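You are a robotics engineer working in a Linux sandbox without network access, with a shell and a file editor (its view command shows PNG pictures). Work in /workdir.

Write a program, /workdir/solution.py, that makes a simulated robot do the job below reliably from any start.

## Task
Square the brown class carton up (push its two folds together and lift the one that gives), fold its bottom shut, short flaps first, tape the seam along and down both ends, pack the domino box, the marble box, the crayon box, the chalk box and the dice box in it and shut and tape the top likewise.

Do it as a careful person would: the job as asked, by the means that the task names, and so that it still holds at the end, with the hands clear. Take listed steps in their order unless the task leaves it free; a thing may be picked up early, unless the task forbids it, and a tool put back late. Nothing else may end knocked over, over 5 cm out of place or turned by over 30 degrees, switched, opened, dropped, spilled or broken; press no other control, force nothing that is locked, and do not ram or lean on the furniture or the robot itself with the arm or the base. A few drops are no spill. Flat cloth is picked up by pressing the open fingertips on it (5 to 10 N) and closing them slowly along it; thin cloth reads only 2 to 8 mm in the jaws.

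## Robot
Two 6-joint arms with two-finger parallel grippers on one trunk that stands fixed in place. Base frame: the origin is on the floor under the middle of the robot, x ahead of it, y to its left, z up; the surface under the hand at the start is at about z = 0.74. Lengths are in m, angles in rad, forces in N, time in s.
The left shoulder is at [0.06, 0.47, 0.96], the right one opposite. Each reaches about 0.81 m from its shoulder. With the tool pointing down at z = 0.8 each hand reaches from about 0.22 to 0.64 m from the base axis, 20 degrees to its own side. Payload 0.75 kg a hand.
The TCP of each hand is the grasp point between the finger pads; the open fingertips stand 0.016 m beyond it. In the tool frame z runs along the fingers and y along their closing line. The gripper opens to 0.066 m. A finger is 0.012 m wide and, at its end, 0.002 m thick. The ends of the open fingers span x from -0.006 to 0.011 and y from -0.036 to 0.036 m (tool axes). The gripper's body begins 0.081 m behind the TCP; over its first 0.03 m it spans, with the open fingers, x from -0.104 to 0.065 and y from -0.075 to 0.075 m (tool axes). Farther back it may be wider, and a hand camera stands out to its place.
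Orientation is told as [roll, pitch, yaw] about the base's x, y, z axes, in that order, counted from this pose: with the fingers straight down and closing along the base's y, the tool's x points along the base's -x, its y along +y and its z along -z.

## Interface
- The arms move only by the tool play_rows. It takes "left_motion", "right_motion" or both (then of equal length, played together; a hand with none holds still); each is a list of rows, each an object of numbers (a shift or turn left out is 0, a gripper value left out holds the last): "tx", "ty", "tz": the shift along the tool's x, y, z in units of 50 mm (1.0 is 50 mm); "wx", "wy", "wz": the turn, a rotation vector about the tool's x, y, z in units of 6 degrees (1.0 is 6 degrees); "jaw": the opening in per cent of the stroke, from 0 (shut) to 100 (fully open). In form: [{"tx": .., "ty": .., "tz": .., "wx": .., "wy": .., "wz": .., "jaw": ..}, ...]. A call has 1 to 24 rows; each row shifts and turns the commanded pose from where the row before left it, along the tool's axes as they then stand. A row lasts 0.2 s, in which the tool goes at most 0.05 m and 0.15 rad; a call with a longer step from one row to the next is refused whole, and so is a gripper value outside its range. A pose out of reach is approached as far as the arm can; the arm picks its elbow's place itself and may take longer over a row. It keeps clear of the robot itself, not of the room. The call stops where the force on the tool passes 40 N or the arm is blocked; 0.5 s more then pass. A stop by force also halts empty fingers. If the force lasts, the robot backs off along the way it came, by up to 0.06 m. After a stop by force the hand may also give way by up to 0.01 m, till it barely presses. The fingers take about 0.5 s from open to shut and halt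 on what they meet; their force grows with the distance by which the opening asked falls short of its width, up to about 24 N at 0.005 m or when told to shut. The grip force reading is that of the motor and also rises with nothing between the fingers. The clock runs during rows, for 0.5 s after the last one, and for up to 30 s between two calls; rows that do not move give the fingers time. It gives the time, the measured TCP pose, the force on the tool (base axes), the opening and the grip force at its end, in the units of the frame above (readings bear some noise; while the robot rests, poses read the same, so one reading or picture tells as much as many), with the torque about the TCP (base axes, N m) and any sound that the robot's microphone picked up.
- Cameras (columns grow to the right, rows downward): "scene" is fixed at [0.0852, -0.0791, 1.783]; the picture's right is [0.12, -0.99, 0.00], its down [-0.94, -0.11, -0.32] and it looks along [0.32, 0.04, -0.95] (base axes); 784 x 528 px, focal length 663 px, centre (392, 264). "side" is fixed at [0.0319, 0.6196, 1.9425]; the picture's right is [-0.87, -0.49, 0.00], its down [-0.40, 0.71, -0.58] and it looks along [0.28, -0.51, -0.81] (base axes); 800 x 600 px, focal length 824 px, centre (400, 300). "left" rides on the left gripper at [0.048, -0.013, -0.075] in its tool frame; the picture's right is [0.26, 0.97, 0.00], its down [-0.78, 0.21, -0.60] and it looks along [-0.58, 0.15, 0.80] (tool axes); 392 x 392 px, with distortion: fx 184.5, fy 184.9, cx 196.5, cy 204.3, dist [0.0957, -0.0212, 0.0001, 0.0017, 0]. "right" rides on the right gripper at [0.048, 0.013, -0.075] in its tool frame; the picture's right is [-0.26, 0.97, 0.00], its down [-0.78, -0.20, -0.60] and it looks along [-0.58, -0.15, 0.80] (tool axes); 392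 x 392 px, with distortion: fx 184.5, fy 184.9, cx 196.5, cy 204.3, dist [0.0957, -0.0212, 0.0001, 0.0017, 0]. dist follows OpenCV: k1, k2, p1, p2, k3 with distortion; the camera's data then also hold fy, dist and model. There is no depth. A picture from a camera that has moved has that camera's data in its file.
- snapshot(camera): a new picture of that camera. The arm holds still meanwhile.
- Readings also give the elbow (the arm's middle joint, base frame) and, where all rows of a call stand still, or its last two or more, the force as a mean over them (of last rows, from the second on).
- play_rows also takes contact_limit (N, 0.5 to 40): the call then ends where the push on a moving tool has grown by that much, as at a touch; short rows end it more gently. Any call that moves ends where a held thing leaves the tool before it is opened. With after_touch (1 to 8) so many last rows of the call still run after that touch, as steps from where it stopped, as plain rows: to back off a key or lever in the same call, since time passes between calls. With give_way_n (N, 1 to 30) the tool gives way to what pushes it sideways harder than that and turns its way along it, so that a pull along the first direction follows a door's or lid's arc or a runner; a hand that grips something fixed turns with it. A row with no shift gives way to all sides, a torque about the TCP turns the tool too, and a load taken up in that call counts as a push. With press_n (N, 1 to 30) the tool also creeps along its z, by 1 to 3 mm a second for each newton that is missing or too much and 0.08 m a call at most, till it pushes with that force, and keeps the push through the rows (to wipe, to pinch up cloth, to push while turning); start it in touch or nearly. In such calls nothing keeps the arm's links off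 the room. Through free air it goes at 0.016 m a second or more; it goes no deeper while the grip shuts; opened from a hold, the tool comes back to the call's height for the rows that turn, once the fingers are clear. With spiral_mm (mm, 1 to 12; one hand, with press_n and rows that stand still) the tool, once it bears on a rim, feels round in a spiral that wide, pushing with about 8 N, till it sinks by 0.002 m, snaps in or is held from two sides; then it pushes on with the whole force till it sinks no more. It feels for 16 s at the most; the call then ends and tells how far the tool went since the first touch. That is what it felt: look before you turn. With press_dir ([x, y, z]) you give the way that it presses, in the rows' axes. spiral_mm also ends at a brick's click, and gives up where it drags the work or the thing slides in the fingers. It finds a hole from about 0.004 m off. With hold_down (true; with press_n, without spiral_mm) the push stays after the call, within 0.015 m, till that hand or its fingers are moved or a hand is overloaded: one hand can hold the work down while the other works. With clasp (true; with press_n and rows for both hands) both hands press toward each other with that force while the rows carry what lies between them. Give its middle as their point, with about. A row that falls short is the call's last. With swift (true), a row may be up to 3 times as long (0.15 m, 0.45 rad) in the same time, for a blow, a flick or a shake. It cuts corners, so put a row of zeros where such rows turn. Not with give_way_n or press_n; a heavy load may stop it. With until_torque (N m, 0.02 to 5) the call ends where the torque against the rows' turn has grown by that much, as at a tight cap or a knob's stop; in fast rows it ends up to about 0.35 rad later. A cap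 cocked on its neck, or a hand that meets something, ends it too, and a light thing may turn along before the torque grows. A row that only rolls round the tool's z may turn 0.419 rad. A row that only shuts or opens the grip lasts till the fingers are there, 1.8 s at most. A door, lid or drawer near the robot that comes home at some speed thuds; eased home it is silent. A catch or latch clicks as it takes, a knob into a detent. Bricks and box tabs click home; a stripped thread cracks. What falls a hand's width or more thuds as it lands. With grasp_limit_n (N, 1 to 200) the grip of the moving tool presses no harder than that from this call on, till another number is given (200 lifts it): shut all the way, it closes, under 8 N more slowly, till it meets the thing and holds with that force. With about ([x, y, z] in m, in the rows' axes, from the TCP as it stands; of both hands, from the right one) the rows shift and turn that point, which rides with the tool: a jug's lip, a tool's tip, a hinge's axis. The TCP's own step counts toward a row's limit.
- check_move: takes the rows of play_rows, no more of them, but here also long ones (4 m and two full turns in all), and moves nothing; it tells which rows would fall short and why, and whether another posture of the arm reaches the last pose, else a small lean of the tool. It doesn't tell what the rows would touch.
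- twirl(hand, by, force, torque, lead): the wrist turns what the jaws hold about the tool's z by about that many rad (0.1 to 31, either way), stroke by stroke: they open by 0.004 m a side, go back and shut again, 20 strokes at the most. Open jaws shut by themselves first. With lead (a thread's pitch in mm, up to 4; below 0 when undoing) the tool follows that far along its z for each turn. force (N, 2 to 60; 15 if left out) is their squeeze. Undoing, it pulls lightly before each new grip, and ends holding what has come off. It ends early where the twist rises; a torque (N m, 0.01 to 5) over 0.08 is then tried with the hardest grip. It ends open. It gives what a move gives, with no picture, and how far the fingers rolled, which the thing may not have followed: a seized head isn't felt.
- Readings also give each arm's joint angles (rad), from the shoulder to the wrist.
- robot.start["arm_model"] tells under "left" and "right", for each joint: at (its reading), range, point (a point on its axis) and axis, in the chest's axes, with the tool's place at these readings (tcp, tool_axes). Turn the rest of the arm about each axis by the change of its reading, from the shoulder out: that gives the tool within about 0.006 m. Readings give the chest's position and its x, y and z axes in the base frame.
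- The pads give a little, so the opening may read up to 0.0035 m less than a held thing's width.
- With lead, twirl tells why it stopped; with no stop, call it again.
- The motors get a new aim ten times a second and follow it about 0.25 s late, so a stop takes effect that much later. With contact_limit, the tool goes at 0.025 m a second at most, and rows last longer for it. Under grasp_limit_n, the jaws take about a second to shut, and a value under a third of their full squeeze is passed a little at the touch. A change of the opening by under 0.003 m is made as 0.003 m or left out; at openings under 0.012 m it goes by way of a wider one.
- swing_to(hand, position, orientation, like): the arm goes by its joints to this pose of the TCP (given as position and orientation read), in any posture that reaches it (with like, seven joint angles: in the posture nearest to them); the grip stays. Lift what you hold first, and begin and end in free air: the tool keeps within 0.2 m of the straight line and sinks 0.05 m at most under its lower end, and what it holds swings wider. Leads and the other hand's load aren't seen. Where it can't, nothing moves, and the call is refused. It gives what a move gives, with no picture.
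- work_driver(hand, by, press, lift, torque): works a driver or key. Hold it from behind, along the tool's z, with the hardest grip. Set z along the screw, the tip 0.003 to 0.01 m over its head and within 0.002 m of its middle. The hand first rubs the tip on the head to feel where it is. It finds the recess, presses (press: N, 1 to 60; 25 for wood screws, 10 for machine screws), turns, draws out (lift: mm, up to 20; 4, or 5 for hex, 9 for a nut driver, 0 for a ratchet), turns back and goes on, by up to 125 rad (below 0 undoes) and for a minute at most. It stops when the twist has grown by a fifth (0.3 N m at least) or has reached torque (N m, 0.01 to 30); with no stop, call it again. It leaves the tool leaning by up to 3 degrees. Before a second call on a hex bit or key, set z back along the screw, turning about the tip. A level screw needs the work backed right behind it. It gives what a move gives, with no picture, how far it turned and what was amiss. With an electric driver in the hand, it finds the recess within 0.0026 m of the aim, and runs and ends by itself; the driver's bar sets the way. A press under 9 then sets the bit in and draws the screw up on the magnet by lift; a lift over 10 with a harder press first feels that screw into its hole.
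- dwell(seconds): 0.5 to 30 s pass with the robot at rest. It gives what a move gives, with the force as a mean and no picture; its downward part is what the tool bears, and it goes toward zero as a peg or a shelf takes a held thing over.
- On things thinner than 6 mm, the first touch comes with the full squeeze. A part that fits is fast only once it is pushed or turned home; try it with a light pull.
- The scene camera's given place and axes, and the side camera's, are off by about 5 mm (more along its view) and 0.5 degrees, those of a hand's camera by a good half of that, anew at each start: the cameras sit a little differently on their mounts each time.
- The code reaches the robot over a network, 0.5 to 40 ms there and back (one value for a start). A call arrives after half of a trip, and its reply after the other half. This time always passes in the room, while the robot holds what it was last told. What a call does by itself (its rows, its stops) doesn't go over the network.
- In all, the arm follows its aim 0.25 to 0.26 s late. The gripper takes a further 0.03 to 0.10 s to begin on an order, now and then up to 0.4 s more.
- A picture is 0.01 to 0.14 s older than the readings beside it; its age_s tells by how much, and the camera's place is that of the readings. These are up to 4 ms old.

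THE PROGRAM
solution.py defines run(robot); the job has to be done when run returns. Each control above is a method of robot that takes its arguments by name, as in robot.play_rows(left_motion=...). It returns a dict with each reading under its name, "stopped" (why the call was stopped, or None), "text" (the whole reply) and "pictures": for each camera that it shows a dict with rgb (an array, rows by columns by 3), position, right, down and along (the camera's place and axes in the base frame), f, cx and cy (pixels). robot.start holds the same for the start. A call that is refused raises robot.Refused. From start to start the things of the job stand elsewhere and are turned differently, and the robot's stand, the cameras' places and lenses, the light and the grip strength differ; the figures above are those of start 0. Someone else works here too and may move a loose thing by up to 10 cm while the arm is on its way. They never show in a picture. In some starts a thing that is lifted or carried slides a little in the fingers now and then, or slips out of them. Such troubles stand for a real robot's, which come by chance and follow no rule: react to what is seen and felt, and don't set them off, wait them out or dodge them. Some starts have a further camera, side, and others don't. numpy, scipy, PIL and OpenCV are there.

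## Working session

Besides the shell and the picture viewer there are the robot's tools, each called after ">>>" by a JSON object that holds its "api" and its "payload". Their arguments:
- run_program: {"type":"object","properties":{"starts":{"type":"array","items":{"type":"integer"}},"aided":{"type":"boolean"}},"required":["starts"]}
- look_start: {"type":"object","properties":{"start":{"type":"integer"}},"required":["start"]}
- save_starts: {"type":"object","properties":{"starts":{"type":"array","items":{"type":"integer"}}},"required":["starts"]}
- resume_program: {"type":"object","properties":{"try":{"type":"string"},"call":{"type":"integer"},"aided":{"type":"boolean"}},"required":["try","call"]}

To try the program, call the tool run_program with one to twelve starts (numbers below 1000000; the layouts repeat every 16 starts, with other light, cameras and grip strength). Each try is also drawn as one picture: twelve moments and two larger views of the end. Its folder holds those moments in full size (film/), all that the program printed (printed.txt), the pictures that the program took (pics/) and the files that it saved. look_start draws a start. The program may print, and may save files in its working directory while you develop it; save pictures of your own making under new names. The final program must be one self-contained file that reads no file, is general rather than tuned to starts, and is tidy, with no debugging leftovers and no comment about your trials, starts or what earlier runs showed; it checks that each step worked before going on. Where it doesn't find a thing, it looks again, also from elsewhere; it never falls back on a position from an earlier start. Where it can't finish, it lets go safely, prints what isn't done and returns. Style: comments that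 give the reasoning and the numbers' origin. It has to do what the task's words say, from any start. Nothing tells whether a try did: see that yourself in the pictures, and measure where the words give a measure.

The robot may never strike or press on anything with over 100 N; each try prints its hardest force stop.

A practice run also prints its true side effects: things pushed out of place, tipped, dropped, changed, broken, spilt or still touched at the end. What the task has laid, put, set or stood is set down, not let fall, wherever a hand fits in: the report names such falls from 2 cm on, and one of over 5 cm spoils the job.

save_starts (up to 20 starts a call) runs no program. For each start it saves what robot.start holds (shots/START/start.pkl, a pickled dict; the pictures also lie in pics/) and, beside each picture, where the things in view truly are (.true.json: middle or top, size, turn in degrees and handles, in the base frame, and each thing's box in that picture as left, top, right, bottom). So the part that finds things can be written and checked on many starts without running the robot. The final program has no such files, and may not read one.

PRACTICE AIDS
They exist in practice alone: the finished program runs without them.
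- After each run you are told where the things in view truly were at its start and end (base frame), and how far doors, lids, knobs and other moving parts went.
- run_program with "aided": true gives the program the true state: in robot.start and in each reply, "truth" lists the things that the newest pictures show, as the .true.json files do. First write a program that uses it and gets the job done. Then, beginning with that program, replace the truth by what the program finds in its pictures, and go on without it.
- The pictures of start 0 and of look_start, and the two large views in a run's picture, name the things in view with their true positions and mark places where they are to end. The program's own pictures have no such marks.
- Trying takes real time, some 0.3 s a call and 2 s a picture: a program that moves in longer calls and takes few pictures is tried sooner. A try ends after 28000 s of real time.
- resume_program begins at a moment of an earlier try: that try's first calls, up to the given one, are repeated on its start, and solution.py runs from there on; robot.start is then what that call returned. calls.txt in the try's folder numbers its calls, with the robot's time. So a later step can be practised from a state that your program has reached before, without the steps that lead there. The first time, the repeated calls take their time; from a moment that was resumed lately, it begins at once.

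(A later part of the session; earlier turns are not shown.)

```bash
        LASTSHOT[0] = reply; os.makedirs('shots', exist_ok=True); p = reply['pictures'][k['camera']]
        cv2.imwrite('shots/%04d_%s.jpg' % (COUNT[0], k['camera']), p['rgb'][..., ::-1], [cv2.IMWRITE_JPEG_QUALITY, 97])
        pickle.dump(dict(picture={a: b for a, b in p.items() if a != 'rgb'}, truth=reply.get('truth'), joints={h: self.joints(h) for h in HANDS}, offsets=self.offsets), open('shots/%04d.pkl' % COUNT[0], 'wb'))
""")
sub("        if tag and not os.environ.get('DRY'):\n            os.makedirs('looks'", "        if False:\n            os.makedirs('looks'")
sub("eyes={k: v for k, v in vars(job.eyes).items() if k != 'arms'}", "eyes={k: v for k, v in vars(job.eyes).items() if k not in ('arms', 'things', 'latest')}")
sub("job.arms.reply = d['reply'];", "job.eyes.things = job.things; job.arms.reply = d['reply']; job.arms.aim.update({h: PARKED[h] for h in HANDS if np.allclose(job.arms.aim[h][0], PARKED[h][0])});")
sub("[eval('lambda: '+s,dict(globals(),j=job)) for s in STEPS.split(';')]", "[(s, eval('lambda: '+s,dict(globals(),j=job))) for s in STEPS.split(';')]")
sub("getattr(step, '__name__', '')", "step[0]")
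sub("        try: step()\n", "        try: job.persist(*step)\n")
sub("job.check('failed'); ", "")
EOF
python3 /tmp/e.py && python3 dev/build.py && cat > dev/pack2.py <<'EOF'
from off import *
for s in range(16):
    j=job(s); t0=time.time(); j.carton=j.bench(RIM_ON_BOTTOM); c=j.carton; line='%2d (%.3f,%.3f,%d) shut %d stow %d |'%(s,*c.middle[:2],c.yaw,1000*j.room_to_shut(c),1000*min(reach('right',stowing(c,n)) for n in BOXES))
    for n in BOXES:
        r=j.stowing_grip(n,j.things[n])[0]
        if r>=.018: line+=' direct'
        else:
            N=[]; Job.note=staticmethod(lambda *a:N.append(a))
            try: g,spot=j.plan_hand_over(n); line+=' %d/%d@%.2f,%.2f,%d p%d t%d'%(1000*N[-1][3],1000*N[-1][6],*spot.top[:2],spot.yaw,g[1],g[3])
            except Snag as e: line+=' FAIL'+str(e)[20:]
        del j.things[n]
    print(line,'%.0fs'%(time.time()-t0))
EOF
cd dev; python3 pack2.py
```

```text
 0 (0.375,-0.165,-42) shut 34 stow 33 | 42/19@0.28,0.13,90 p25 t0 29/19@0.28,0.13,90 p25 t0 28/19@0.28,0.13,90 p25 t0 39/19@0.28,0.13,90 p25 t0 62/21@0.30,0.12,60 p25 t0 12s
 1 (0.375,-0.165,-42) shut 34 stow 33 | 23/22@0.30,0.12,60 p35 t0 30/22@0.30,0.12,60 p25 t0 31/19@0.31,0.12,75 p25 t0 22/19@0.31,0.12,75 p35 t0 50/21@0.30,0.12,60 p25 t0 10s
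 2 (0.375,-0.165,-42) shut 34 stow 33 | 42/20@0.30,0.12,60 p25 t0 33/22@0.30,0.12,60 p25 t0 30/19@0.28,0.13,90 p25 t0 39/19@0.31,0.12,75 p25 t0 35/21@0.30,0.12,60 p25 t0 10s
 3 (0.375,-0.165,-42) shut 34 stow 33 | 43/22@0.30,0.12,60 p15 t0 33/22@0.30,0.12,60 p25 t0 22/19@0.31,0.12,75 p25 t0 39/19@0.31,0.12,75 p15 t0 72/21@0.30,0.12,60 p25 t0 12s
 4 (0.375,-0.165,-42) shut 34 stow 33 | 44/22@0.30,0.12,60 p25 t0 33/22@0.30,0.12,60 p25 t0 28/19@0.31,0.12,75 p25 t0 26/19@0.31,0.12,75 p25 t0 83/21@0.30,0.12,60 p25 t0 10s
 5 (0.375,-0.165,-42) shut 34 stow 33 | 43/22@0.30,0.12,60 p25 t0 33/22@0.30,0.12,60 p25 t0 14/19@0.31,0.12,75 p35 t15 21/19@0.31,0.12,75 p15 t8 37/21@0.30,0.12,60 p25 t0 8s
 6 (0.375,-0.165,-42) shut 34 stow 33 | 44/22@0.30,0.12,60 p15 t0 33/22@0.30,0.12,60 p25 t0 28/19@0.31,0.12,75 p25 t0 67/19@0.31,0.12,75 p15 t0 36/21@0.30,0.12,60 p25 t0 10s
 7 (0.375,-0.165,-42) shut 34 stow 33 | 43/22@0.30,0.12,60 p25 t0 33/22@0.30,0.12,60 p25 t0 28/19@0.31,0.12,75 p25 t0 22/19@0.31,0.12,75 p25 t0 94/21@0.30,0.12,60 p25 t0 11s
 8 (0.375,-0.165,-42) shut 34 stow 33 | 21/22@0.30,0.12,60 p25 t0 33/22@0.30,0.12,60 p25 t0 28/19@0.31,0.12,75 p25 t0 57/19@0.31,0.12,75 p25 t0 77/21@0.30,0.12,60 p25 t0 8s
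 9 (0.375,-0.165,-42) shut 34 stow 33 | 43/10@0.28,0.07,60 p25 t0 33/14@0.28,0.10,75 p25 t0 24/10@0.28,0.07,60 p25 t0 39/12@0.28,0.10,75 p25 t0 36/14@0.28,0.10,75 p25 t0 14s
10 (0.375,-0.165,-42) shut 34 stow 33 | 35/22@0.30,0.12,60 p25 t0 22/22@0.30,0.12,60 p15 t-15 21/19@0.28,0.13,90 p25 t0 39/19@0.28,0.13,90 p25 t0 39/21@0.30,0.12,60 p25 t0 7s
11 (0.375,-0.165,-42) shut 34 stow 33 | 34/22@0.30,0.12,60 p25 t0 29/22@0.30,0.12,60 p25 t0 29/19@0.28,0.13,90 p15 t0 39/19@0.31,0.12,75 p25 t0 50/21@0.30,0.12,60 p25 t0 8s
12 (0.375,-0.195,-42) shut 31 stow 22 | 42/12@0.27,-0.01,75 p25 t0 21/17@0.27,-0.01,75 p25 t-8 28/11@0.27,-0.01,75 p25 t0 39/12@0.28,-0.02,90 p25 t0 68/18@0.28,-0.01,90 p25 t0 12s
13 (0.375,-0.165,-42) shut 34 stow 33 | 44/22@0.30,0.12,60 p25 t0 32/22@0.30,0.12,60 p25 t0 28/19@0.31,0.12,75 p25 t0 75/19@0.31,0.12,75 p25 t0 130/21@0.30,0.12,60 p25 t0 12s
14 (0.375,-0.165,-42) shut 34 stow 33 | 44/15@0.28,0.13,90 p25 t0 33/14@0.28,0.13,90 p25 t0 28/13@0.28,0.13,90 p25 t0 38/15@0.28,0.13,90 p25 t0 92/19@0.28,0.13,90 p25 t0 12s
15 (0.375,-0.165,-42) shut 34 stow 33 | 42/22@0.30,0.12,60 p25 t0 33/22@0.30,0.12,60 p25 t0 27/19@0.31,0.12,75 p25 t0 39/19@0.31,0.12,75 p25 t0 40/21@0.30,0.12,60 p25 t0 9s
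```

```bash
cd /workdir; ls; wc -l src/*.py dev/tail.py; cat dev/tail.py; cat dev/build.py; cat dev/lg.sh
```

```text
dev
pics
runs
shots
solution.py
src
start0
v
    10 src/00_head.py
   342 src/10_arms.py
   202 src/20_things.py
   163 src/30_poses.py
   388 src/32_eyes.py
   190 src/35_tape.py
   780 src/40_job.py
   158 dev/tail.py
  2233 total


# ================================================================ development only
import os, pickle, time, traceback
np.set_printoptions(precision=3, suppress=True, linewidth=200)
LOG = open('log.txt', 'w', buffering=1)
COUNT = [0]
def fmt(a):
    if isinstance(a, (float, np.floating)): return '%.3f' % a
    if isinstance(a, Carton): return 'C(%.3f,%.3f y%.1f c%.0f %s)' % (*a.middle[:2], a.yaw, a.corner, ' '.join('%s%.0f' % (k[0].upper(), v) for k, v in a.flaps.items()))
    if isinstance(a, Clasp): return 'K(%s p%d g%d c%d)' % (a.out[:2].round(), a.pitch, a.give, a.camera)
    if isinstance(a, dict): return fmt(tuple(a.values()))
    if isinstance(a, Blank): return 'B(%.3f,%.3f y%.1f c%.0f)' % (*a.middle[:2], a.yaw, a.corner)
    if isinstance(a, tuple): return '(' + ' '.join(map(fmt, a)) + ')'
    return str(a)
def note(*a): print(COUNT[0], *map(fmt, a), file=LOG)
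_call = Arms.call
def call(self, name, **k):
    try: reply = _call(self, name, **k)
    finally: COUNT[0] += 1
    if name == 'snapshot':
        LASTSHOT[0] = reply; os.makedirs('shots', exist_ok=True); p = reply['pictures'][k['camera']]
        cv2.imwrite('shots/%04d_%s.jpg' % (COUNT[0], k['camera']), p['rgb'][..., ::-1], [cv2.IMWRITE_JPEG_QUALITY, 97])
        pickle.dump(dict(picture={a: b for a, b in p.items() if a != 'rgb'}, truth=reply.get('truth'), joints={h: self.joints(h) for h in HANDS}, offsets=self.offsets), open('shots/%04d.pkl' % COUNT[0], 'wb'))
    for l in reply['text'].split('\n'):
        if not l.startswith(('left_', 'right_', 'chest', 'time_s', 'taken', 'left joints allow', 'right joints allow', 'stops so far')) and l: note('  !!', l[:200])
    return reply
Arms.call = call
_follow = Arms.follow
def follow(self, paths, *a, **k):
    try: _follow(self, paths, *a, **k)
    finally:
        for h in paths:
            p = self.pose(h); note('    ~', h[0], 't=%.1f' % self.reply['time_s'], 'at', p[0], 'miss', ((paths[h][-1][0] - p[0]) * 1000).round().astype(int), 'rot', Rotation.from_matrix(paths[h][-1][1] @ p[1].T).as_rotvec(degrees=True).round().astype(int),
                 'bias', (self.bias[h][0] * 1000).round().astype(int), 'F', self.force(h).round().astype(int), 'w %.4f' % self.width(h), 'q', self.joints(h).round(1))
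Arms.follow = follow
Job.note = staticmethod(note)

class Truth:
    "what the truth lists of the newest pictures say"
    def __init__(s, arms): s.arms = arms; s.all = {}; s.take(arms.reply)
    def take(s, r):
        new = {t['name'].replace('brown class carton ', ''): t for t in r.get('truth') or []}; s.all.update(new); return new
    def look(s, cams=('scene', 'side', 'right', 'left'), tag=None):
        T = {}; pics = {}
        for c in cams:
            if c != cams[0] and len(cams) > 1 and (tag in ('blank', 'goods') or sum('flap' in k for k in T) >= 5 and any('wall' in k for k in T)): break
            try: r = s.arms.call('snapshot', camera=c)
            except Snag: continue
            T.update(s.take(r)); pics[c] = r['pictures'][c]
        if False:
            os.makedirs('looks', exist_ok=True)
            pickle.dump(dict(truth=T, pictures={k: {a: b for a, b in p.items() if a != 'rgb'} for k, p in pics.items()}, call=COUNT[0], tag=tag,
                             poses={h: s.arms.pose(h) for h in HANDS}, widths={h: s.arms.width(h) for h in HANDS}), open('looks/%d.pkl' % COUNT[0], 'wb'))
        return T
    @staticmethod
    def walls(T):
        "centre of each wall and the carton's own axes u (left->right wall) and a (to the top flaps)"
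        W = {}; u = a = d = None
        for w in ('front', 'back', 'left', 'right'):
            for e, sg in (('bottom', 1), ('top', -1)):
                t = T.get(f'{w} {e} flap')
                if t:
                    ax = np.array(t['axis'])
                    if w == 'front': u = -sg * ax
                    if w == 'back': u = sg * ax
                    if w == 'left': d = sg * ax
                    if w == 'right': d = -sg * ax
            t = T.get(w + ' wall')
            if t: a = -np.array(t['axis'])
        if a is None and u is not None and d is not None: a = unit(np.cross(d, u))
        if a is None: return None
        for w in ('front', 'back', 'left', 'right'):
            for e, sg in (('bottom', 1), ('top', -1)):
                t = T.get(f'{w} {e} flap')
                if t: W[w] = np.array(t['pivot']) + sg * a * (0.0505 if w in ('front', 'back') else 0.047)
            t = T.get(w + ' wall')
            if t: W[w] = np.array(t['centre'])
        th = [t['now'] if w != 'back' else 180 - t['now'] for w in ('left', 'right', 'back') for t in [T.get(w + ' wall')] if t]
        th = np.mean(th) if th else np.degrees(np.arccos(np.clip(unit(u) @ unit(d), -1, 1)))
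        if 'left' in W and 'right' in W: u = W['right'] - W['left']
        if u is None: u = turn(a, th) @ d
        u = unit(u); d = turn(a, -th) @ u
        off = dict(front=-WIDTH / 2 * d, back=WIDTH / 2 * d, left=-LENGTH / 2 * u, right=LENGTH / 2 * u)
        return np.mean([W[w] - off[w] for w in W], axis=0), u, d, a, th
    def state(s, T, guess=None):
        got = s.walls(T)
        if got is None:
            t, i = T.get('brown class carton'), T.get('inside')
            if not t and not i: return None
            u = way((t or i)['yaw']); th = getattr(guess, 'corner', 90.0)
            if (t['tilt'] < 45) if t else isinstance(guess, Blank):
                return Blank(level(t['centre'] if t else np.array(i['top']) + 0.0445 * np.cross(Z, u)), bearing(u), th)
            if not t or guess is None: return None
            if u @ way(-45) < 0: u = -u
            d = turn(Z, th) @ u; m = min((level(t['centre']) + k * WIDTH / 2 * d for k in (1, -1)), key=lambda m: np.linalg.norm(m - guess.middle))
            return Carton(m, bearing(u), t['centre'][2] + WALL / 2, th + 0.001, dict.fromkeys(ENDS + SIDES, np.nan))
        m, u, d, a, th = got
        if abs(a[2]) < 0.7: return Blank(level(m - WIDTH / 2 * d), bearing(u), th)
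        e = 'bottom' if a[2] < 0 else 'top'; names = dict(left='left', right='right', near='front', far='back')
        if np.cross(u, d)[2] < 0: d = -d; th = 180 - th; names.update(near='back', far='front')
        if u @ way(-45) < 0: u = -u; names = dict(left='right', right='left', near=names['far'], far=names['near'])
        return Carton(level(m), bearing(u), m[2] + WALL / 2, th, {k: T.get(f'{w} {e} flap', {}).get('now', np.nan) for k, w in names.items()})

def trail(e): return ' < '.join('%s:%d' % (f.name, f.lineno) for f in traceback.extract_tb(e.__traceback__)[::-1] if f.name not in ('follow', 'play', 'go', 'persist'))
def check(self, tag):
    if os.environ.get('DRY'): return
    T = TRUTH[0].look(('scene',), tag=tag); c = TRUTH[0].state(T, self.carton or self.blank); a = self.arms
    note('==', tag, 't=%.0f' % a.reply['time_s'], c,
         *['%s miss %s F %s w %.4f' % (h[0], (a.missing(h) * 1000).round().astype(int), a.force(h).round().astype(int), a.width(h)) for h in HANDS if np.linalg.norm(a.aim[h][0] - PARKED[h][0]) > 0.02])
Job.check = check
_fits = Eyes.fits
def fits(self, views, thing, share):
    got = _fits(self, views, thing, share); T = TRUTH[0].take(LASTSHOT[0]) if LASTSHOT[0] else {}; c = TRUTH[0].walls(T) and TRUTH[0].state(T, thing)
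    if c and type(c) is type(thing): note('      truth', c, 'err', ((thing.middle - c.middle)[:2] * 1000).round(), '%.1f' % near_angle(thing.yaw - c.yaw, 0, 180))
    return got
Eyes.fits = fits
LASTSHOT = [None]
TRUTH = [None]

def run(robot):
    job = Job(robot); TRUTH[0] = Truth(job.arms); first = 0
    def state():
        return dict(job={k: (type(v).__name__, v) for k, v in vars(job).items() if k not in ('arms', 'eyes')}, arms={k: v for k, v in vars(job.arms).items() if k not in ('robot', 'reply')},
                    eyes={k: v for k, v in vars(job.eyes).items() if k not in ('arms', 'things', 'latest')}, reply={k: v for k, v in job.arms.reply.items() if k != 'pictures'}, count=COUNT[0], all=TRUTH[0].all)
    class P(pickle.Pickler):
        def persistent_id(s, o): return (type(o).__name__, vars(o)) if type(o).__name__ in ('Block', 'Blank', 'Carton', 'Gun', 'Camera') else None
    class U(pickle.Unpickler):
        def persistent_load(s, p): o = object.__new__(globals()[p[0]]); vars(o).update(p[1]); return o
    if RESUME:
        first = RESUME[1]; d = U(open('/workdir/runs/%s/state/%d.pkl' % RESUME, 'rb')).load()
        vars(job).update({k: v[1] for k, v in d['job'].items()}); vars(job.arms).update(d['arms']); vars(job.eyes).update(d['eyes']); job.eyes.things = job.things; job.arms.reply = d['reply']; job.arms.aim.update({h: PARKED[h] for h in HANDS if np.allclose(job.arms.aim[h][0], PARKED[h][0])}); COUNT[0] = d['count']; TRUTH[0].all = d['all']
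    os.makedirs('state', exist_ok=True)
    for i, step in list(enumerate([(s, eval('lambda: '+s,dict(globals(),j=job))) for s in STEPS.split(';')] if STEPS else job.steps()))[0 if STEPS else first:LAST]:
        P(open('state/%d.pkl' % i, 'wb')).dump(state()); note('#### step', i, step[0], 't=%.0f' % job.arms.reply['time_s']); t0 = time.process_time()
        try: job.persist(*step)
        except Exception as e:
            note('FAILED', repr(e), ' < '.join('%s:%d' % (f.name, f.lineno) for f in traceback.extract_tb(e.__traceback__)[::-1])); print('failed', i, repr(e)); return
    P(open('state/%d.pkl' % (i + 1), 'wb')).dump(state()); note('#### end', i + 1)


def true_gun(g, guess):
    "axes of the gun from its centre, handle, yaw and tilt"
    e = np.array(g['centre']) - np.array(g['handles'][0])
    def res(v):
        A = Rotation.from_rotvec(v).as_matrix() @ guess
        return np.r_[(A @ (0.0934, 0.017, 0) - e) / 0.0005, (np.degrees(np.arccos(A[2, 2])) - g['tilt']) / 0.3, near_angle(bearing(A[:, 0]) - g['yaw'], 0) / 0.3 * 0.3, v / 0.3]
    s = least_squares(res, np.zeros(3)); A = Rotation.from_rotvec(s.x).as_matrix() @ guess
    return np.array(g['handles'][0]) - A @ GUN_HANDLE, A, np.degrees(guess.T @ s.x).round(), s.cost

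def true_roller(taper):
    T = TRUTH[0].look(['side'], tag=None); g = T.get('blue tape gun')
    if not g or not g.get('handles'): T = TRUTH[0].look(['scene']); g = T.get('blue tape gun')
    if not g or not g.get('handles'): return 'unseen'
    c = TRUTH[0].state(T, taper.carton) or taper.carton; A = turn(Z, c.yaw)
    p, R, off, cost = true_gun(g, held(taper.arms.pose('right'))[1]); R = A.T @ R
    return 'true %s tilt %.0f twist/swivel/rock %s axis %s cost %.1f' % ((p - c.at(0)) @ A, np.degrees(np.arctan2(-R[2, 0], R[0, 0])), off, R[:, 2].round(2), cost)

# build.py [run step] [-l last] : src/*.py + dev/tail.py -> solution.py ; prints the call to resume from
import sys,glob,re
a=sys.argv[1:]; last=None
if '-l' in a: i=a.index('-l'); last=int(a[i+1]); del a[i:i+2]
res=None; steps=None
if '-s' in a: i=a.index('-s'); steps=a[i+1]; del a[i:i+2]
if a:
    run=sorted(glob.glob('/workdir/runs/'+a[0]+'*'))[-1].split('/')[-1]; res=(run,int(a[1]))
    for l in open(f'/workdir/runs/{run}/log.txt'):
        if re.match(r'\d+ #### (step|end) %s\b'%a[1],l): print('resume',run,'call',l.split()[0])
s=''.join(open(f).read() for f in sorted(glob.glob('/workdir/src/*.py')))+open('/workdir/dev/tail.py').read()+f'\nRESUME={res!r}\nLAST={last!r}\nSTEPS={steps!r}\n'
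open('/workdir/solution.py','w').write(s); compile(s,'solution.py','exec')
#!/bin/bash
# lg.sh [n runs] : the logs of the newest runs
for d in $(ls -d /workdir/runs/* | tail -${1:-1}); do echo "--- $(basename $d)"; grep -v -E "${2:- push |    ~}" $d/log.txt | cut -c1-220 | tail -${3:-60}; done
```

```bash
cd /workdir; cat src/40_job.py
```

```text
# ---------------------------------------------------------------- the job
class Job:
    def __init__(self, robot):
        self.arms = Arms(robot)
        self.things = dict(BOUNDS)      # what the hands and the carton have to keep clear of
        self.eyes = Eyes(self.arms, self.things)
        self.blank = self.carton = self.gun = None
        self.load = None                # the hand that carries the gun or a box, and the way to put that back

    def clearance(self, points, but=()):
        return min(thing.distance(points) for name, thing in self.things.items() if name not in but)

    def hand_room(self, hand, poses, opening=STROKE):
        return min(reach(hand, poses), self.clearance(np.vstack([hand_points(pose, opening) for pose in poses]), ['beyond']))

    def park(self, *hands):
        self.arms.travel({hand: PARKED[hand] for hand in hands or HANDS}, dict.fromkeys(hands or HANDS, 100))

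    @staticmethod
    def clear_of(hand, pose, by):
        """The pose backed off along the fingers by this much, or as far as the arm allows."""
        return next((backed(pose, by * part) for part in (1, 0.85, 0.7, 0.55, 0.4) if reach(hand, [backed(pose, by * part)]) > 0.004), pose)

    @staticmethod
    def raised(hand, pose, by):
        """The pose lifted by this much, or as far as the arm allows, and drawn toward the shoulder if need be."""
        inward = unit(level(SHOULDER[hand] - pose[0]))
        choice = (shifted(pose, by * part * Z + near * inward) for part in (1, 0.75, 0.5, 0.25) for near in (0, 0.02, 0.04, 0.07))
        return next((pose for pose in choice if reach(hand, [pose]) > 0.004), pose)

    def arrive(self, goals, jaws, back=0.05, tolerance=0.003):
        """Travel to well behind the goals, take out the arms' errors nearer to them, and go in along the fingers."""
        self.arms.travel({hand: self.clear_of(hand, pose, back + 0.06) for hand, pose in goals.items()}, jaws)
        for hand in goals:
            self.arms.correct(hand)
        self.arms.follow({hand: [self.clear_of(hand, pose, back)] for hand, pose in goals.items()}, step=0.025)
        self.arms.settle(*goals, rounds=2, tolerance=tolerance)
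        self.arms.follow({hand: [pose] for hand, pose in goals.items()}, step=0.02)
        self.arms.settle(*goals, rounds=2, tolerance=tolerance)

    def withdraw(self, *hands, by=0.11):
        for hand in hands:
            self.arms.yield_up(hand)
        self.arms.follow({hand: [self.clear_of(hand, self.arms.aim[hand], by)] for hand in hands}, step=0.02)

    def unload(self, hand):
        """Lift a hand that presses on the carton straight up: on a slant it would drag the carton along."""
        self.arms.yield_up(hand)
        self.arms.shift(hand, 0.035 * Z, step=0.012)
        self.arms.settle(hand, rounds=1)

    def pinch(self, *hands):
        self.arms.grip(dict.fromkeys(hands, 0))
        for hand in hands:
            if not 0.0012 < self.arms.width(hand) < 0.008:
                raise Snag(f'the {hand} hand has no flap in its fingers')

    def survey(self):
        self.park()
        self.eyes.calibrate()
        self.things.update(self.eyes.goods(self.eyes.blank()))
        self.find_gun()

    # -------------------------------------------------------- squaring up
    def stop_room(self, blank, ahead):
        return min(ROOM, self.hand_room('left', [stop_pose(blank, ahead, corner) for corner in (0, 50, 95)], 0))

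    def stop_place(self, blank):
        return max((0, -0.015, 0.015), key=lambda ahead: self.stop_room(blank, ahead))

    def room_to_square(self, blank, floor=-1):
        def rooms():
            yield self.clearance(blank.footprint()) + 0.012
            yield self.hand_room('right', [lifter_pose(blank, 0), lifter_pose(blank, 97)])
            yield self.stop_room(blank, self.stop_place(blank))
            yield self.hand_room('right', self.tube_pinch(replace(blank, corner=45), 0, 35))
        return least_of(rooms(), floor)

    def make_room(self):
        """Slide the flat carton to where both folds can be reached and it can rise freely."""
        for _ in range(4):
            blank = self.blank
            if self.room_to_square(blank) > 0.8 * ROOM:
                return
            grid = itertools.product(np.arange(0.38, 0.5, 0.015), np.arange(-0.26, 0.0, 0.01), range(-110, -69, 5))
            places = sorted((Blank(np.array([x, y, 0]), yaw) for x, y, yaw in grid),
                            key=lambda b: np.linalg.norm(b.footprint() - blank.footprint()))
            goal = roomiest(places, self.room_to_square, 'square the carton')
            self.note('slide', blank, goal, self.room_to_square(blank), self.room_to_square(goal))
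            if self.room_to_square(blank) > max(0.004, self.room_to_square(goal) - 0.01):
                return
            self.slide_flat(goal)

    def slide_flat(self, goal):
        """The fingertips hold better on card than the card does on the table, so it follows them."""
        arms, blank, height = self.arms, self.blank, 0.028

        def presser(part):
            at = Blank(blank.middle + part * (goal.middle - blank.middle), blank.yaw + part * (goal.yaw - blank.yaw))
            return {'right': tip_at(at.at(0.09, z=height), frame(lean(at.u, 5), at.u))}

        self.arrive(presser(0), {'right': 100})
        arms.touch_down('right')
        height += (arms.pose('right')[0] - presser(0)['right'][0])[2]
        arms.go('right', presser(0)['right'])
        arms.press('right', 12)
        self.note('pressed', height, arms.force('right'))
        arms.track(presser, np.linspace(0, 1, 7)[1:], pieces=3, free=Z)
        arms.settle('right', rounds=2, free=Z)
        self.withdraw('right')
        self.park('right')
        self.blank = self.eyes.blank()

    def square(self):
        """The left hand stops one fold, the right hand pushes the other one toward it and lifts it as it gives."""
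        self.blank = self.eyes.tube(self.blank) if self.blank else self.eyes.blank()
        if self.blank.corner > 30:
            return
        if self.blank.corner < 10:
            self.blank = self.eyes.blank()
            self.make_room()
        arms, blank = self.arms, self.blank
        ahead = self.stop_place(blank)
        goals = {'left': stop_pose(blank, ahead), 'right': lifter_pose(blank, 0)}
        arms.travel({hand: shifted(pose, 0.09 * Z) for hand, pose in goals.items()}, {'left': 0, 'right': 100})
        arms.follow({hand: [shifted(pose, 0.02 * Z)] for hand, pose in goals.items()})
        arms.settle(*HANDS, rounds=2)
        arms.touch_down(*HANDS)
        self.note('down', arms.pose('left')[0], arms.force('left'), arms.pose('right')[0], arms.force('right'))
        # Fingertips that drag on the table would wedge there, so they travel just over it.
        arms.go('right', shifted(lifter_pose(blank, blank.corner), Z * (arms.pose('right')[0][2] + 0.005 - goals['right'][0][2])))
        arms.settle('right', tolerance=0.002, rounds=3)
        slack = arms.force('right') @ blank.u
        for _ in range(16):
            arms.follow({'left': [arms.aim['left']], 'right': [shifted(arms.aim['right'], -0.007 * blank.u)]})
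            self.note('push', *[(arms.force(hand) @ blank.u, arms.force(hand)[2], arms.missing(hand) @ blank.u, arms.pose(hand)[0][2]) for hand in HANDS])
            if arms.force('right') @ blank.u - max(slack, 0) > 10:
                break
            arms.correct('right', free=blank.u)
            arms.correct('left', free=Z, gain=0.6)
        else:
            raise Snag('the folds were not felt between the hands')
        # The fingers rise with the fold, for it would bind if it had to slide on them, and ease off if the push grows.
        felt = {'left': arms.pose('left')[0] - goals['left'][0], 'right': arms.pose('right')[0] - lifter_pose(blank, blank.corner)[0]}
        radius = WIDTH + arms.missing('right') @ blank.u
        for corner in np.arange(blank.corner + 5, 101, 5):
            spoke = blank.u * cos(corner) + Z * sin(corner)
            poses = {'right': lifter_pose(blank, corner, radius)}
            if corner > 30:
                poses['left'] = stop_pose(blank, ahead, corner)
            arms.follow({hand: [shifted(pose, felt[hand])] for hand, pose in poses.items()}, step=0.01)
            for hand in poses:
                arms.correct(hand, free=spoke if hand == 'right' else None, gain=0.6)
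            radius += np.clip(0.001 * (arms.force('right') @ spoke - 12), 0, 0.006)
        # Opened past square and kept there, the creases hold it up against its own weight.
        arms.wait(20)
        for corner in range(90, 29, -10):
            arms.go('right', shifted(lifter_pose(blank, corner), felt['right'] - 0.025 * Z + 0.0004 * (90 - corner) * blank.u), step=0.012)
        arms.follow({'left': [backed(arms.aim['left'], 0.08)], 'right': [backed(arms.aim['right'], 0.1)]}, step=0.02)
        self.park()
        self.blank = self.eyes.tube(replace(blank, corner=45))
        if self.blank.corner < 30:
            raise Snag('the carton has not opened')

    @staticmethod
    def tube_pinch(tube, tilt, bend):
        """Fingers astride the uppermost bottom flap of the lying tube, straight above its centre of weight. The flap is
        level when they go round it. They bend it up, or their grip would press the tube flat. The three poses of that."""
        hinge = tube.at(WIDTH / 2 * cos(tube.corner), -WALL / 2, 0.002 + WIDTH * sin(tube.corner))
        up = Z * sin(bend) - tube.ahead * cos(bend)
        axes = frame(-up * cos(tilt) - tube.u * sin(tilt), tube.u)
        astride = hinge - tube.ahead * (FLAP - 0.022), axes
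        return [backed(astride, 0.06), astride, (hinge + up * (FLAP - 0.022), axes)]

    def room_to_hold(self, carton, floor=-1):
        def rooms():
            yield self.clearance(carton.footprint()) + 0.005
            for hand, pose in haul_poses(carton).items():
                yield reach(hand, [backed(pose, 0.05), pose])
        return least_of(rooms(), floor)

    def stand_up(self):
        """Take the tube by a bottom flap and stand it on its top flaps, so that the bottom is uppermost."""
        if self.carton:
            return      # the last try has left it standing after all
        self.square()
        arms, tube = self.arms, self.blank
        along = -WIDTH / 2 * cos(tube.corner)

        def path(option):
            tilt, bend, carton = option
            poses = self.tube_pinch(tube, tilt, bend)
            point, axes = pinch_pose(carton, 'far', along, tilt, 0)
            start, end = poses[-1], (point, axes @ turn(Z, 180))
            for part in np.linspace(0, 1, 9):
                point, axes = between(start, end, part)
                # The tube's lowest edge swings through below the hand and has to stay over the table.
                hang = (1.7 * FLAP + WALL) * sin(90 * part) + WIDTH * sin(tube.corner) * cos(90 * part)
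                poses.append((point + Z * max(0.025, TABLE + hang + 0.03 - point[2]), axes))
            return poses + [end]

        def room(option, floor):
            def rooms():
                yield self.clearance(option[2].footprint()) / 2
                poses = path(option)
                yield self.hand_room('right', poses + [backed(poses[-1], 0.04)])
            return least_of(rooms(), floor)

        # Relieved of its own weight, the tube opens by some 10 degrees more.
        places = Carton(np.array([0.4, -0.18, 0]), -55, RIM_ON_FLAPS, tube.corner + 11).nearby(0.05, 15)
        option = roomiest(((tilt, bend, carton) for carton in places for bend in (20, 30, 38) for tilt in (10, 20, 0, -15)),
                          room, 'stand the carton up', enough=0.02)
        self.note('stand', option, room(option, -1))
        poses = path(option)
        arms.travel({'right': shifted(poses[0], 0.09 * Z)}, {'right': 100})
        arms.go('right', poses[0])
        arms.settle('right', rounds=2)
        arms.go('right', poses[1], step=0.02)
        arms.go('right', shifted(poses[2], 0.004 * Z), step=0.012)
        arms.settle('right', rounds=2)
        self.pinch('right')
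        arms.follow({'right': poses[3:-1]}, step=0.025)
        arms.settle('right', rounds=2)
        arms.go('right', poses[-1], step=0.008)
        arms.settle('right', rounds=2, free=Z)
        self.leave(option[2], 'right')

    def leave(self, carton, *hands):
        """Let go of the carton, which should now be like this, and see how it is. The hands first rise off the flaps,
        for an arm lags on its way up, and a finger would hook the short flap."""
        self.arms.let_go(dict.fromkeys(hands, 100))
        self.arms.follow({hand: [self.raised(hand, backed(self.arms.aim[hand], 0.015), 0.06)] for hand in hands}, step=0.02)
        self.arms.follow({hand: [self.clear_of(hand, self.arms.aim[hand], 0.07)] for hand in hands})
        self.park(*hands)
        self.carton = self.eyes.carton(carton)

    def take_hold(self, hands=HANDS):
        poses = haul_poses(self.carton)
        self.arrive({hand: poses[hand] for hand in hands}, dict.fromkeys(hands, 100), tolerance=0.005)
        self.pinch(*hands)

    def haul(self, goal, hands=HANDS, lift=0.0, pieces=2):
        """With the long flaps in hand, bring the carton to the goal's place, corner angle and flap angles."""
        start = self.carton

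        def poses(part):
            carton = start.toward(goal, part)
            both = haul_poses(replace(carton, rim=carton.rim + lift * min(1, 4 * part, 4 - 4 * part)))
            return {hand: both[hand] for hand in hands}

        self.arms.track(poses, np.linspace(0, 1, 9)[1:], pieces, limit=0.025)
        self.carton = goal

    def fetch(self):
        """Have the right hand drag the carton to where the left hand can take hold of it too."""
        for _ in range(3):
            if self.room_to_hold(self.carton) > 0.012:
                return
            places = replace(self.carton, middle=np.array([0.38, -0.16, 0]), yaw=-45).nearby(0.04)
            goal = roomiest(places, self.room_to_hold, 'hold the carton', enough=0.03)
            self.note('fetch', goal, self.room_to_hold(goal))
            self.take_hold(['right'])
            self.haul(goal, ['right'], pieces=3)
            self.arms.settle('right', rounds=2, limit=0.025)
            self.leave(goal, 'right')
        raise Snag('the carton is out of the left hand\'s reach')

    def spread_and_leave(self):
        """Bend the long flaps outward, out of the way; card keeps about half of a bend."""
        self.haul(replace(self.carton, flaps={**self.carton.flaps, 'near': -32, 'far': -32}))
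        self.check('spread')
        self.haul(replace(self.carton, flaps={**self.carton.flaps, 'near': -13, 'far': -13}), pieces=1)
        self.arms.settle(*HANDS, rounds=2, limit=0.025)
        self.leave(self.carton, *HANDS)

    def room_to_shut(self, carton, floor=-1):
        def rooms():
            yield self.clearance(carton.footprint()) + 0.008
            for pose in (folder_pose(carton, 58), straddle_pose(carton), anchor_pose(carton), anchor_pose(carton, 90, 0.052, -0.05),
< truncated lines 282-527 >
...----- carrying between the hands
    def plan_clasps(self, path, edge, options):
        """The best holds for the left hand on this edge and the right hand on the opposite one, and the room they leave."""
        def room(clasp):
            ends = [backed(clasp.pose(box, -ROOM), 0.03) for box in (path[0], path[-1])]
            return self.hand_room(clasp.hand, [ends[0]] + [clasp.pose(box, 0) for box in path] + [ends[1]])

        clasps = [roomiest((Clasp(hand, edge * (sign, sign, 1), *option) for option in options), lambda clasp, floor: room(clasp),
                           'clasp the carton', least=-np.inf) for hand, sign in zip(HANDS, (1, -1))]
        return min(map(room, clasps)), clasps

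    def carry(self, path, clasps, give, outcome):
        """Clasp the carton so that each soft arm gives way by `give` (about 2 mm a newton), and take it through these poses."""
        arms = self.arms

        def poses(box, squeeze):
            return {clasp.hand: clasp.pose(box, squeeze) for clasp in clasps}

        def move(box, squeeze, step):
            arms.follow({hand: [pose] for hand, pose in poses(box, squeeze).items()}, step=step)
            for clasp in clasps:
                arms.correct(clasp.hand, free=box[1] @ clasp.out, gain=0.6, limit=0.035)
            lack = give + np.mean([arms.missing(clasp.hand) @ box[1] @ clasp.out for clasp in clasps])
            self.note('   carry', squeeze, lack, *[arms.force(hand) @ box[1] @ clasps[0].out for hand in HANDS], *[arms.missing(hand) for hand in HANDS])
            return lack

        self.arrive(poses(path[0], -ROOM), dict.fromkeys(HANDS, 100), 0.03, 0.005)
        squeeze = -0.008
        while (lack := move(path[0], squeeze, 0.008)) > 0.002:
            squeeze += min(lack, 0.01)
            if squeeze > give + 0.025:
                raise Snag('the carton is not felt between the hands')
        for box in path[1:]:
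            squeeze = min(squeeze + 0.5 * move(box, squeeze, 0.016), give + 0.025)
        move(path[-1], squeeze - give, 0.008)
        arms.follow({hand: [pose] for hand, pose in poses(path[-1], -ROOM).items()}, step=0.008)
        self.withdraw(*HANDS)
        self.park()
        self.carton = self.eyes.carton(outcome)

    def slide(self, goal, good_enough):
        """Slide the shut carton to the goal, in as few strokes as the left arm's reach allows."""
        holds = list(itertools.product((62, 70, 78), (-1, 1), (20, 0)))

        def strokes():
            rest = goal.yaw - self.carton.yaw
            for count in range(1 + int(abs(rest) / 115), 6):
                for aside, bulge in (0, 0), (0, -0.02), (-0.02, -0.02), (0.02, 0), (-0.03, -0.04):
                    stage = replace(goal, yaw=self.carton.yaw + rest / count, middle=goal.middle + aside * Y * (count > 1))
                    cartons = [self.carton.toward(stage, part) for part in np.linspace(0, 1, 7)]
                    for carton in cartons[1:-1]:
                        carton.middle = carton.middle + bulge * Y
                    free = self.clearance(np.vstack([carton.footprint() for carton in cartons[1:]])) + 0.005
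                    if free > 0:
                        path = [carton.pose() for carton in cartons]
                        room, clasps = self.plan_clasps(path, cartons[3].edge_toward(way(115), 0.012), holds)
                        yield min(room, free), path, clasps, stage

        for _ in range(6):
            if abs(goal.yaw - self.carton.yaw) < 25 and good_enough(self.carton):
                return
            room, path, clasps, stage = roomiest(strokes(), lambda stroke, floor: stroke[0], 'turn the carton', enough=0.01, least=-0.005)
            self.note('stroke', room, *clasps, stage)
            self.carry(path, clasps, 0.007, stage)
        raise Snag('the carton does not turn')

    def turn_over(self):
        """The carton is lifted clear of everything, rolled over about the diagonal between the hands and set down."""
        def plan(start):
            edge = start.edge_toward(Y, -0.02)      # near the open side, which is to be the top
            diagonal = start.yaw + bearing(edge)
            aloft = Carton(np.array([0.39, -0.08, 0]), start.yaw + near_angle(95 - diagonal, 0), TABLE + 0.3).pose()
            down = replace(start, yaw=2 * diagonal - start.yaw, rim=RIM_ON_BOTTOM, flaps=dict.fromkeys(start.flaps, 0.0))
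            landed = down.pose()[0], start.pose()[1] @ turn(level(edge), 180)
            rolls = [(aloft[0], aloft[1] @ turn(level(edge), -roll)) for roll in range(0, 181, 20)]
            raised = shifted(start.pose(), 0.04 * Z)
            path = [start.pose(), shifted(start.pose(), 0.015 * Z), raised, between(raised, rolls[0], 0.5), *rolls]
            path += [between(rolls[-1], shifted(landed, 0.1 * Z), 0.5)] + [shifted(landed, height * Z) for height in (0.07, 0.02, 0, -0.012)]
            return *self.plan_clasps(path, edge, [(35, 1)]), path, replace(down, yaw=near_angle(down.yaw, -45, 180))

        places = replace(self.carton, middle=np.array([0.385, -0.165, 0]), yaw=near_angle(-120, self.carton.yaw, 180)).nearby(0.02, 5)
        goal = roomiest(places, lambda carton, floor: min(plan(carton)[0], self.clearance(carton.footprint())), 'turn the carton over', 0.02)
        self.slide(goal, lambda carton: plan(carton)[0] > 0.008)
        room, clasps, path, down = plan(self.carton)
        self.note('over', room)
        self.carry(path, clasps, 0.013, down)

    # -------------------------------------------------------- packing
    def floor(self, place):
        """The height of what a box at this place stands on."""
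        if self.carton.holds(place):
            return FLOOR
        return TABLE + BOARD[2] * (self.things['board'].distance([level(place) + TABLE * Z]) <= 0)

    def box_in(self, views, name, near=None):
        def where(place):       # the gun is as blue as the chalk box
            return 0.15 < place[0] < 0.85 and abs(place[1]) < 0.8 and min(self.things[part].distance([place]) for part in ('gun', 'reel')) > 0.01

        return self.eyes.box_in(views, name, self.floor, where, near)

    def room_to_grip(self, hand, name, box, grip, floor=-1):
        """The fingers pass between the boxes by a near look, and need less room there than elsewhere."""
        def rooms():
            pose = box_grip(box, *grip)
            yield reach(hand, [backed(pose, 0.06), pose, shifted(pose, 0.05 * Z)]) + 0.005
            hull = np.vstack([hand_points(each, STROKE) for each in (pose, backed(pose, 0.06))])
            yield min(self.clearance(hull, ['beyond', 'board', name]) + 0.014, self.carton.block().distance(hull) + 0.005)
        return least_of(rooms(), floor)

    def stowing_grip(self, name, box):
        """The right hand's better hold for stowing the box from this place, and the room it has."""
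        return max((self.room_to_grip('right', name, box, grip), grip) for grip in ((1, PACKING_PITCH, -1), (-1, PACKING_PITCH, -1)))

    def plan_hand_over(self, name):
        """The left hand's hold on a box, and a place on the table where it can leave the box for the right hand."""
        box, size = self.things[name], BOXES[name]
        grips = ((toward, pitch, camera, tilt) for tilt in (0, 8, -8, 15, -15) for pitch in (25, 15, 35, 45) for camera in (-1, 1) for toward in (1, -1))
        grip = roomiest(grips, lambda grip, floor: self.room_to_grip('left', name, box, grip, floor), f'take the {name} box', enough=0.021)

        def room(spot, floor):
            def rooms():
                yield min(self.clearance(spot.footprint(), [name]), self.carton.block().distance(spot.footprint())) + 0.005
                yield self.room_to_grip('left', name, spot, (1, *grip[1:3]), floor)
                yield self.stowing_grip(name, spot)[0]
            return least_of(rooms(), floor)

        grid = itertools.product(np.arange(0.25, 0.56, 0.015), np.arange(-0.08, 0.16, 0.015), range(0, 211, 15))
        spots = (Block(np.array([x, y, TABLE + size[2]]), yaw, *size)
                 for x, y, yaw in sorted(grid, key=lambda g: np.hypot(g[0] - 0.32, g[1] - 0.04) + abs(g[2] - 105) / 1500))
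        spot = roomiest(spots, room, f'hand the {name} box over', enough=0.021)
        self.note('hand over', name, grip, self.room_to_grip('left', name, box, grip), spot.top, spot.yaw, room(spot, -1))
        return grip, spot

    def take(self, hand, name, grip):
        """Pick a box up; the fingers have 5 mm to spare on either side, so the hand looks from near by first."""
        arms, box = self.arms, self.things[name]
        pose = self.clear_of(hand, box_grip(box, *grip), 0.07)
        arms.travel({hand: self.raised(hand, pose, 0.18 if hand == 'right' else 0.08)}, {hand: 100})
        arms.go(hand, pose)
        arms.settle(hand, rounds=2)
        seen = self.box_in([self.eyes.view(hand)], name, box)
        if seen is None or np.linalg.norm(seen.top - box.top) > 0.025 or abs(near_angle(seen.yaw - box.yaw, 0, 180)) > 15:
            raise Snag(f'the {name} box is not where it was')
        box = self.things[name] = replace(seen, yaw=near_angle(seen.yaw, box.yaw, 180))
        pose = box_grip(box, *grip)
        arms.go(hand, backed(pose, 0.032), step=0.02)
        arms.settle(hand, tolerance=0.002)
        arms.go(hand, pose, step=0.012)
        arms.settle(hand, rounds=1, tolerance=0.002)
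        self.note('at box', arms.missing(hand), arms.force(hand))
        if arms.missing(hand)[2] < -0.009:
            raise Snag(f'a finger has come down on the {name} box')
        arms.grip({hand: 0})
        if abs(arms.width(hand) - box.width + 0.001) > 0.005:
            raise Snag(f'the {name} box is not in the fingers')
        self.load = hand, lambda: self.set_down(hand, box_grip(box, *grip[:3]))
        arms.go(hand, self.raised(hand, pose, 0.08), step=0.02)

    def set_down(self, hand, pose):
        arms = self.arms
        arms.travel({hand: self.raised(hand, pose, 0.07)}, step=0.03)
        arms.go(hand, shifted(pose, 0.02 * Z), step=0.02)
        arms.settle(hand, rounds=2)
        arms.go(hand, shifted(pose, -0.003 * Z), step=0.008)
        arms.let_go({hand: 100})
        self.load = None
        arms.go(hand, self.clear_of(hand, arms.aim[hand], 0.05), step=0.02)
        arms.go(hand, self.raised(hand, arms.aim[hand], 0.16 if hand == 'right' else 0.08))

    def stow(self, name):
        arms, path = self.arms, stowing(self.carton, name)
        arms.go('right', self.raised('right', arms.aim['right'], path[0][0][2] - arms.aim['right'][0][2] + 0.01), step=0.025)
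        arms.travel({'right': path[0]}, step=0.03)
        arms.settle('right', rounds=2)
        for pose in path[1:]:
            arms.go('right', pose, step=0.012)
            self.note('stow', arms.missing('right'), arms.force('right'))
            if arms.missing('right')[2] < (-0.025 if pose is path[-1] else -0.012):
                raise Snag(f'the {name} box has met something on its way in')
            arms.correct('right', free=Z)
        arms.let_go({'right': 100 * min(1, (BOXES[name][1] + 0.011) / STROKE)})
        self.load = None
        arms.follow({'right': [backed(path[-1], 0.03), shifted(path[2], 0.01 * Z), path[1], path[0]]}, step=0.015)

    def pack(self, name):
        self.true_up()
        self.keep_at_bench(0.008)
        for other in [each for each in BOXES if each in self.things]:
            self.things[other] = self.box_in([self.eyes.view()], other) or self.things[other]
        box = self.things[name]
        if self.carton.holds(box.top):
            del self.things[name]
            return
        if self.stowing_grip(name, box)[0] < 0.018:
            grip, spot = self.plan_hand_over(name)
            self.take('left', name, grip)
            self.things[name] = spot
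            self.set_down('left', box_grip(spot, 1, *grip[1:3]))
            self.park('left')
        self.take('right', name, self.stowing_grip(name, self.things[name])[1])
        self.stow(name)
        self.arms.grip({'right': 100})
        seen = self.box_in([self.eyes.view('right')], name, slot(self.carton, name))
        self.note('packed', seen and (seen.top - slot(self.carton, name).top) @ turn(Z, self.carton.yaw))
        if seen is None or not self.carton.holds(seen.top):
            raise Snag(f'the {name} box is not to be seen in the carton')
        del self.things[name]
        self.park()
        self.carton = self.eyes.carton(self.carton)

    # -------------------------------------------------------- the whole of it
    def come_away(self):
        """Put back what is carried, let go and park. Each move is tried, whatever became of the one before."""
        arms = self.arms
        moves = []
        if self.load and arms.width(self.load[0]) > 0.012:
            carrier, put_back = self.load
            moves += [lambda: arms.go(carrier, self.raised(carrier, arms.pose(carrier), max(0.06, 1.03 - arms.pose(carrier)[0][2])), step=0.02), put_back]
        for hand in HANDS:
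            arms.yield_up(hand)
            if np.linalg.norm(arms.pose(hand)[0] - PARKED[hand][0]) > 0.05:
                moves += [lambda hand=hand: arms.let_go({hand: 100 * min(1, (arms.width(hand) + 0.012) / STROKE)}),
                          lambda hand=hand: arms.go(hand, self.raised(hand, self.clear_of(hand, arms.pose(hand), 0.03), 0.03), step=0.015),
                          lambda hand=hand: arms.go(hand, self.raised(hand, arms.pose(hand), max(0.06, 1.05 - arms.pose(hand)[0][2])))]
        for move in moves + [self.park]:
            try:
                move()
            except Snag as snag:
                print(f'While coming away: {snag}.')
        self.load = None

    def persist(self, what, step):
        """Every step sets out from what is seen, so that it can be tried again."""
        for tries_left in reversed(range(4)):
            try:
                return step()
            except Snag as snag:
                print(f'Trying to {what}: {snag}.')
                self.note('SNAG', what, snag, trail(snag))
                self.check('snag')
                self.come_away()
                if not tries_left:
                    raise
                if self.carton:
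                    self.carton = self.eyes.carton(self.carton)

    def steps(self):
        def sealing(side):
            return [(f'shut the {side} and tape one half of it', self.tape_half), ('turn the carton round', self.turn_round),
                    (f'tape the other half of the {side}', self.tape_half)]

        return [('look round', self.survey), ('square the carton up', self.square), ('stand the carton up', self.stand_up),
                ('pull the carton square', self.true_up), *sealing('bottom'), ('turn the carton over', self.turn_over),
                *((f'pack the {name} box', partial(self.pack, name)) for name in BOXES), *sealing('top')]
```

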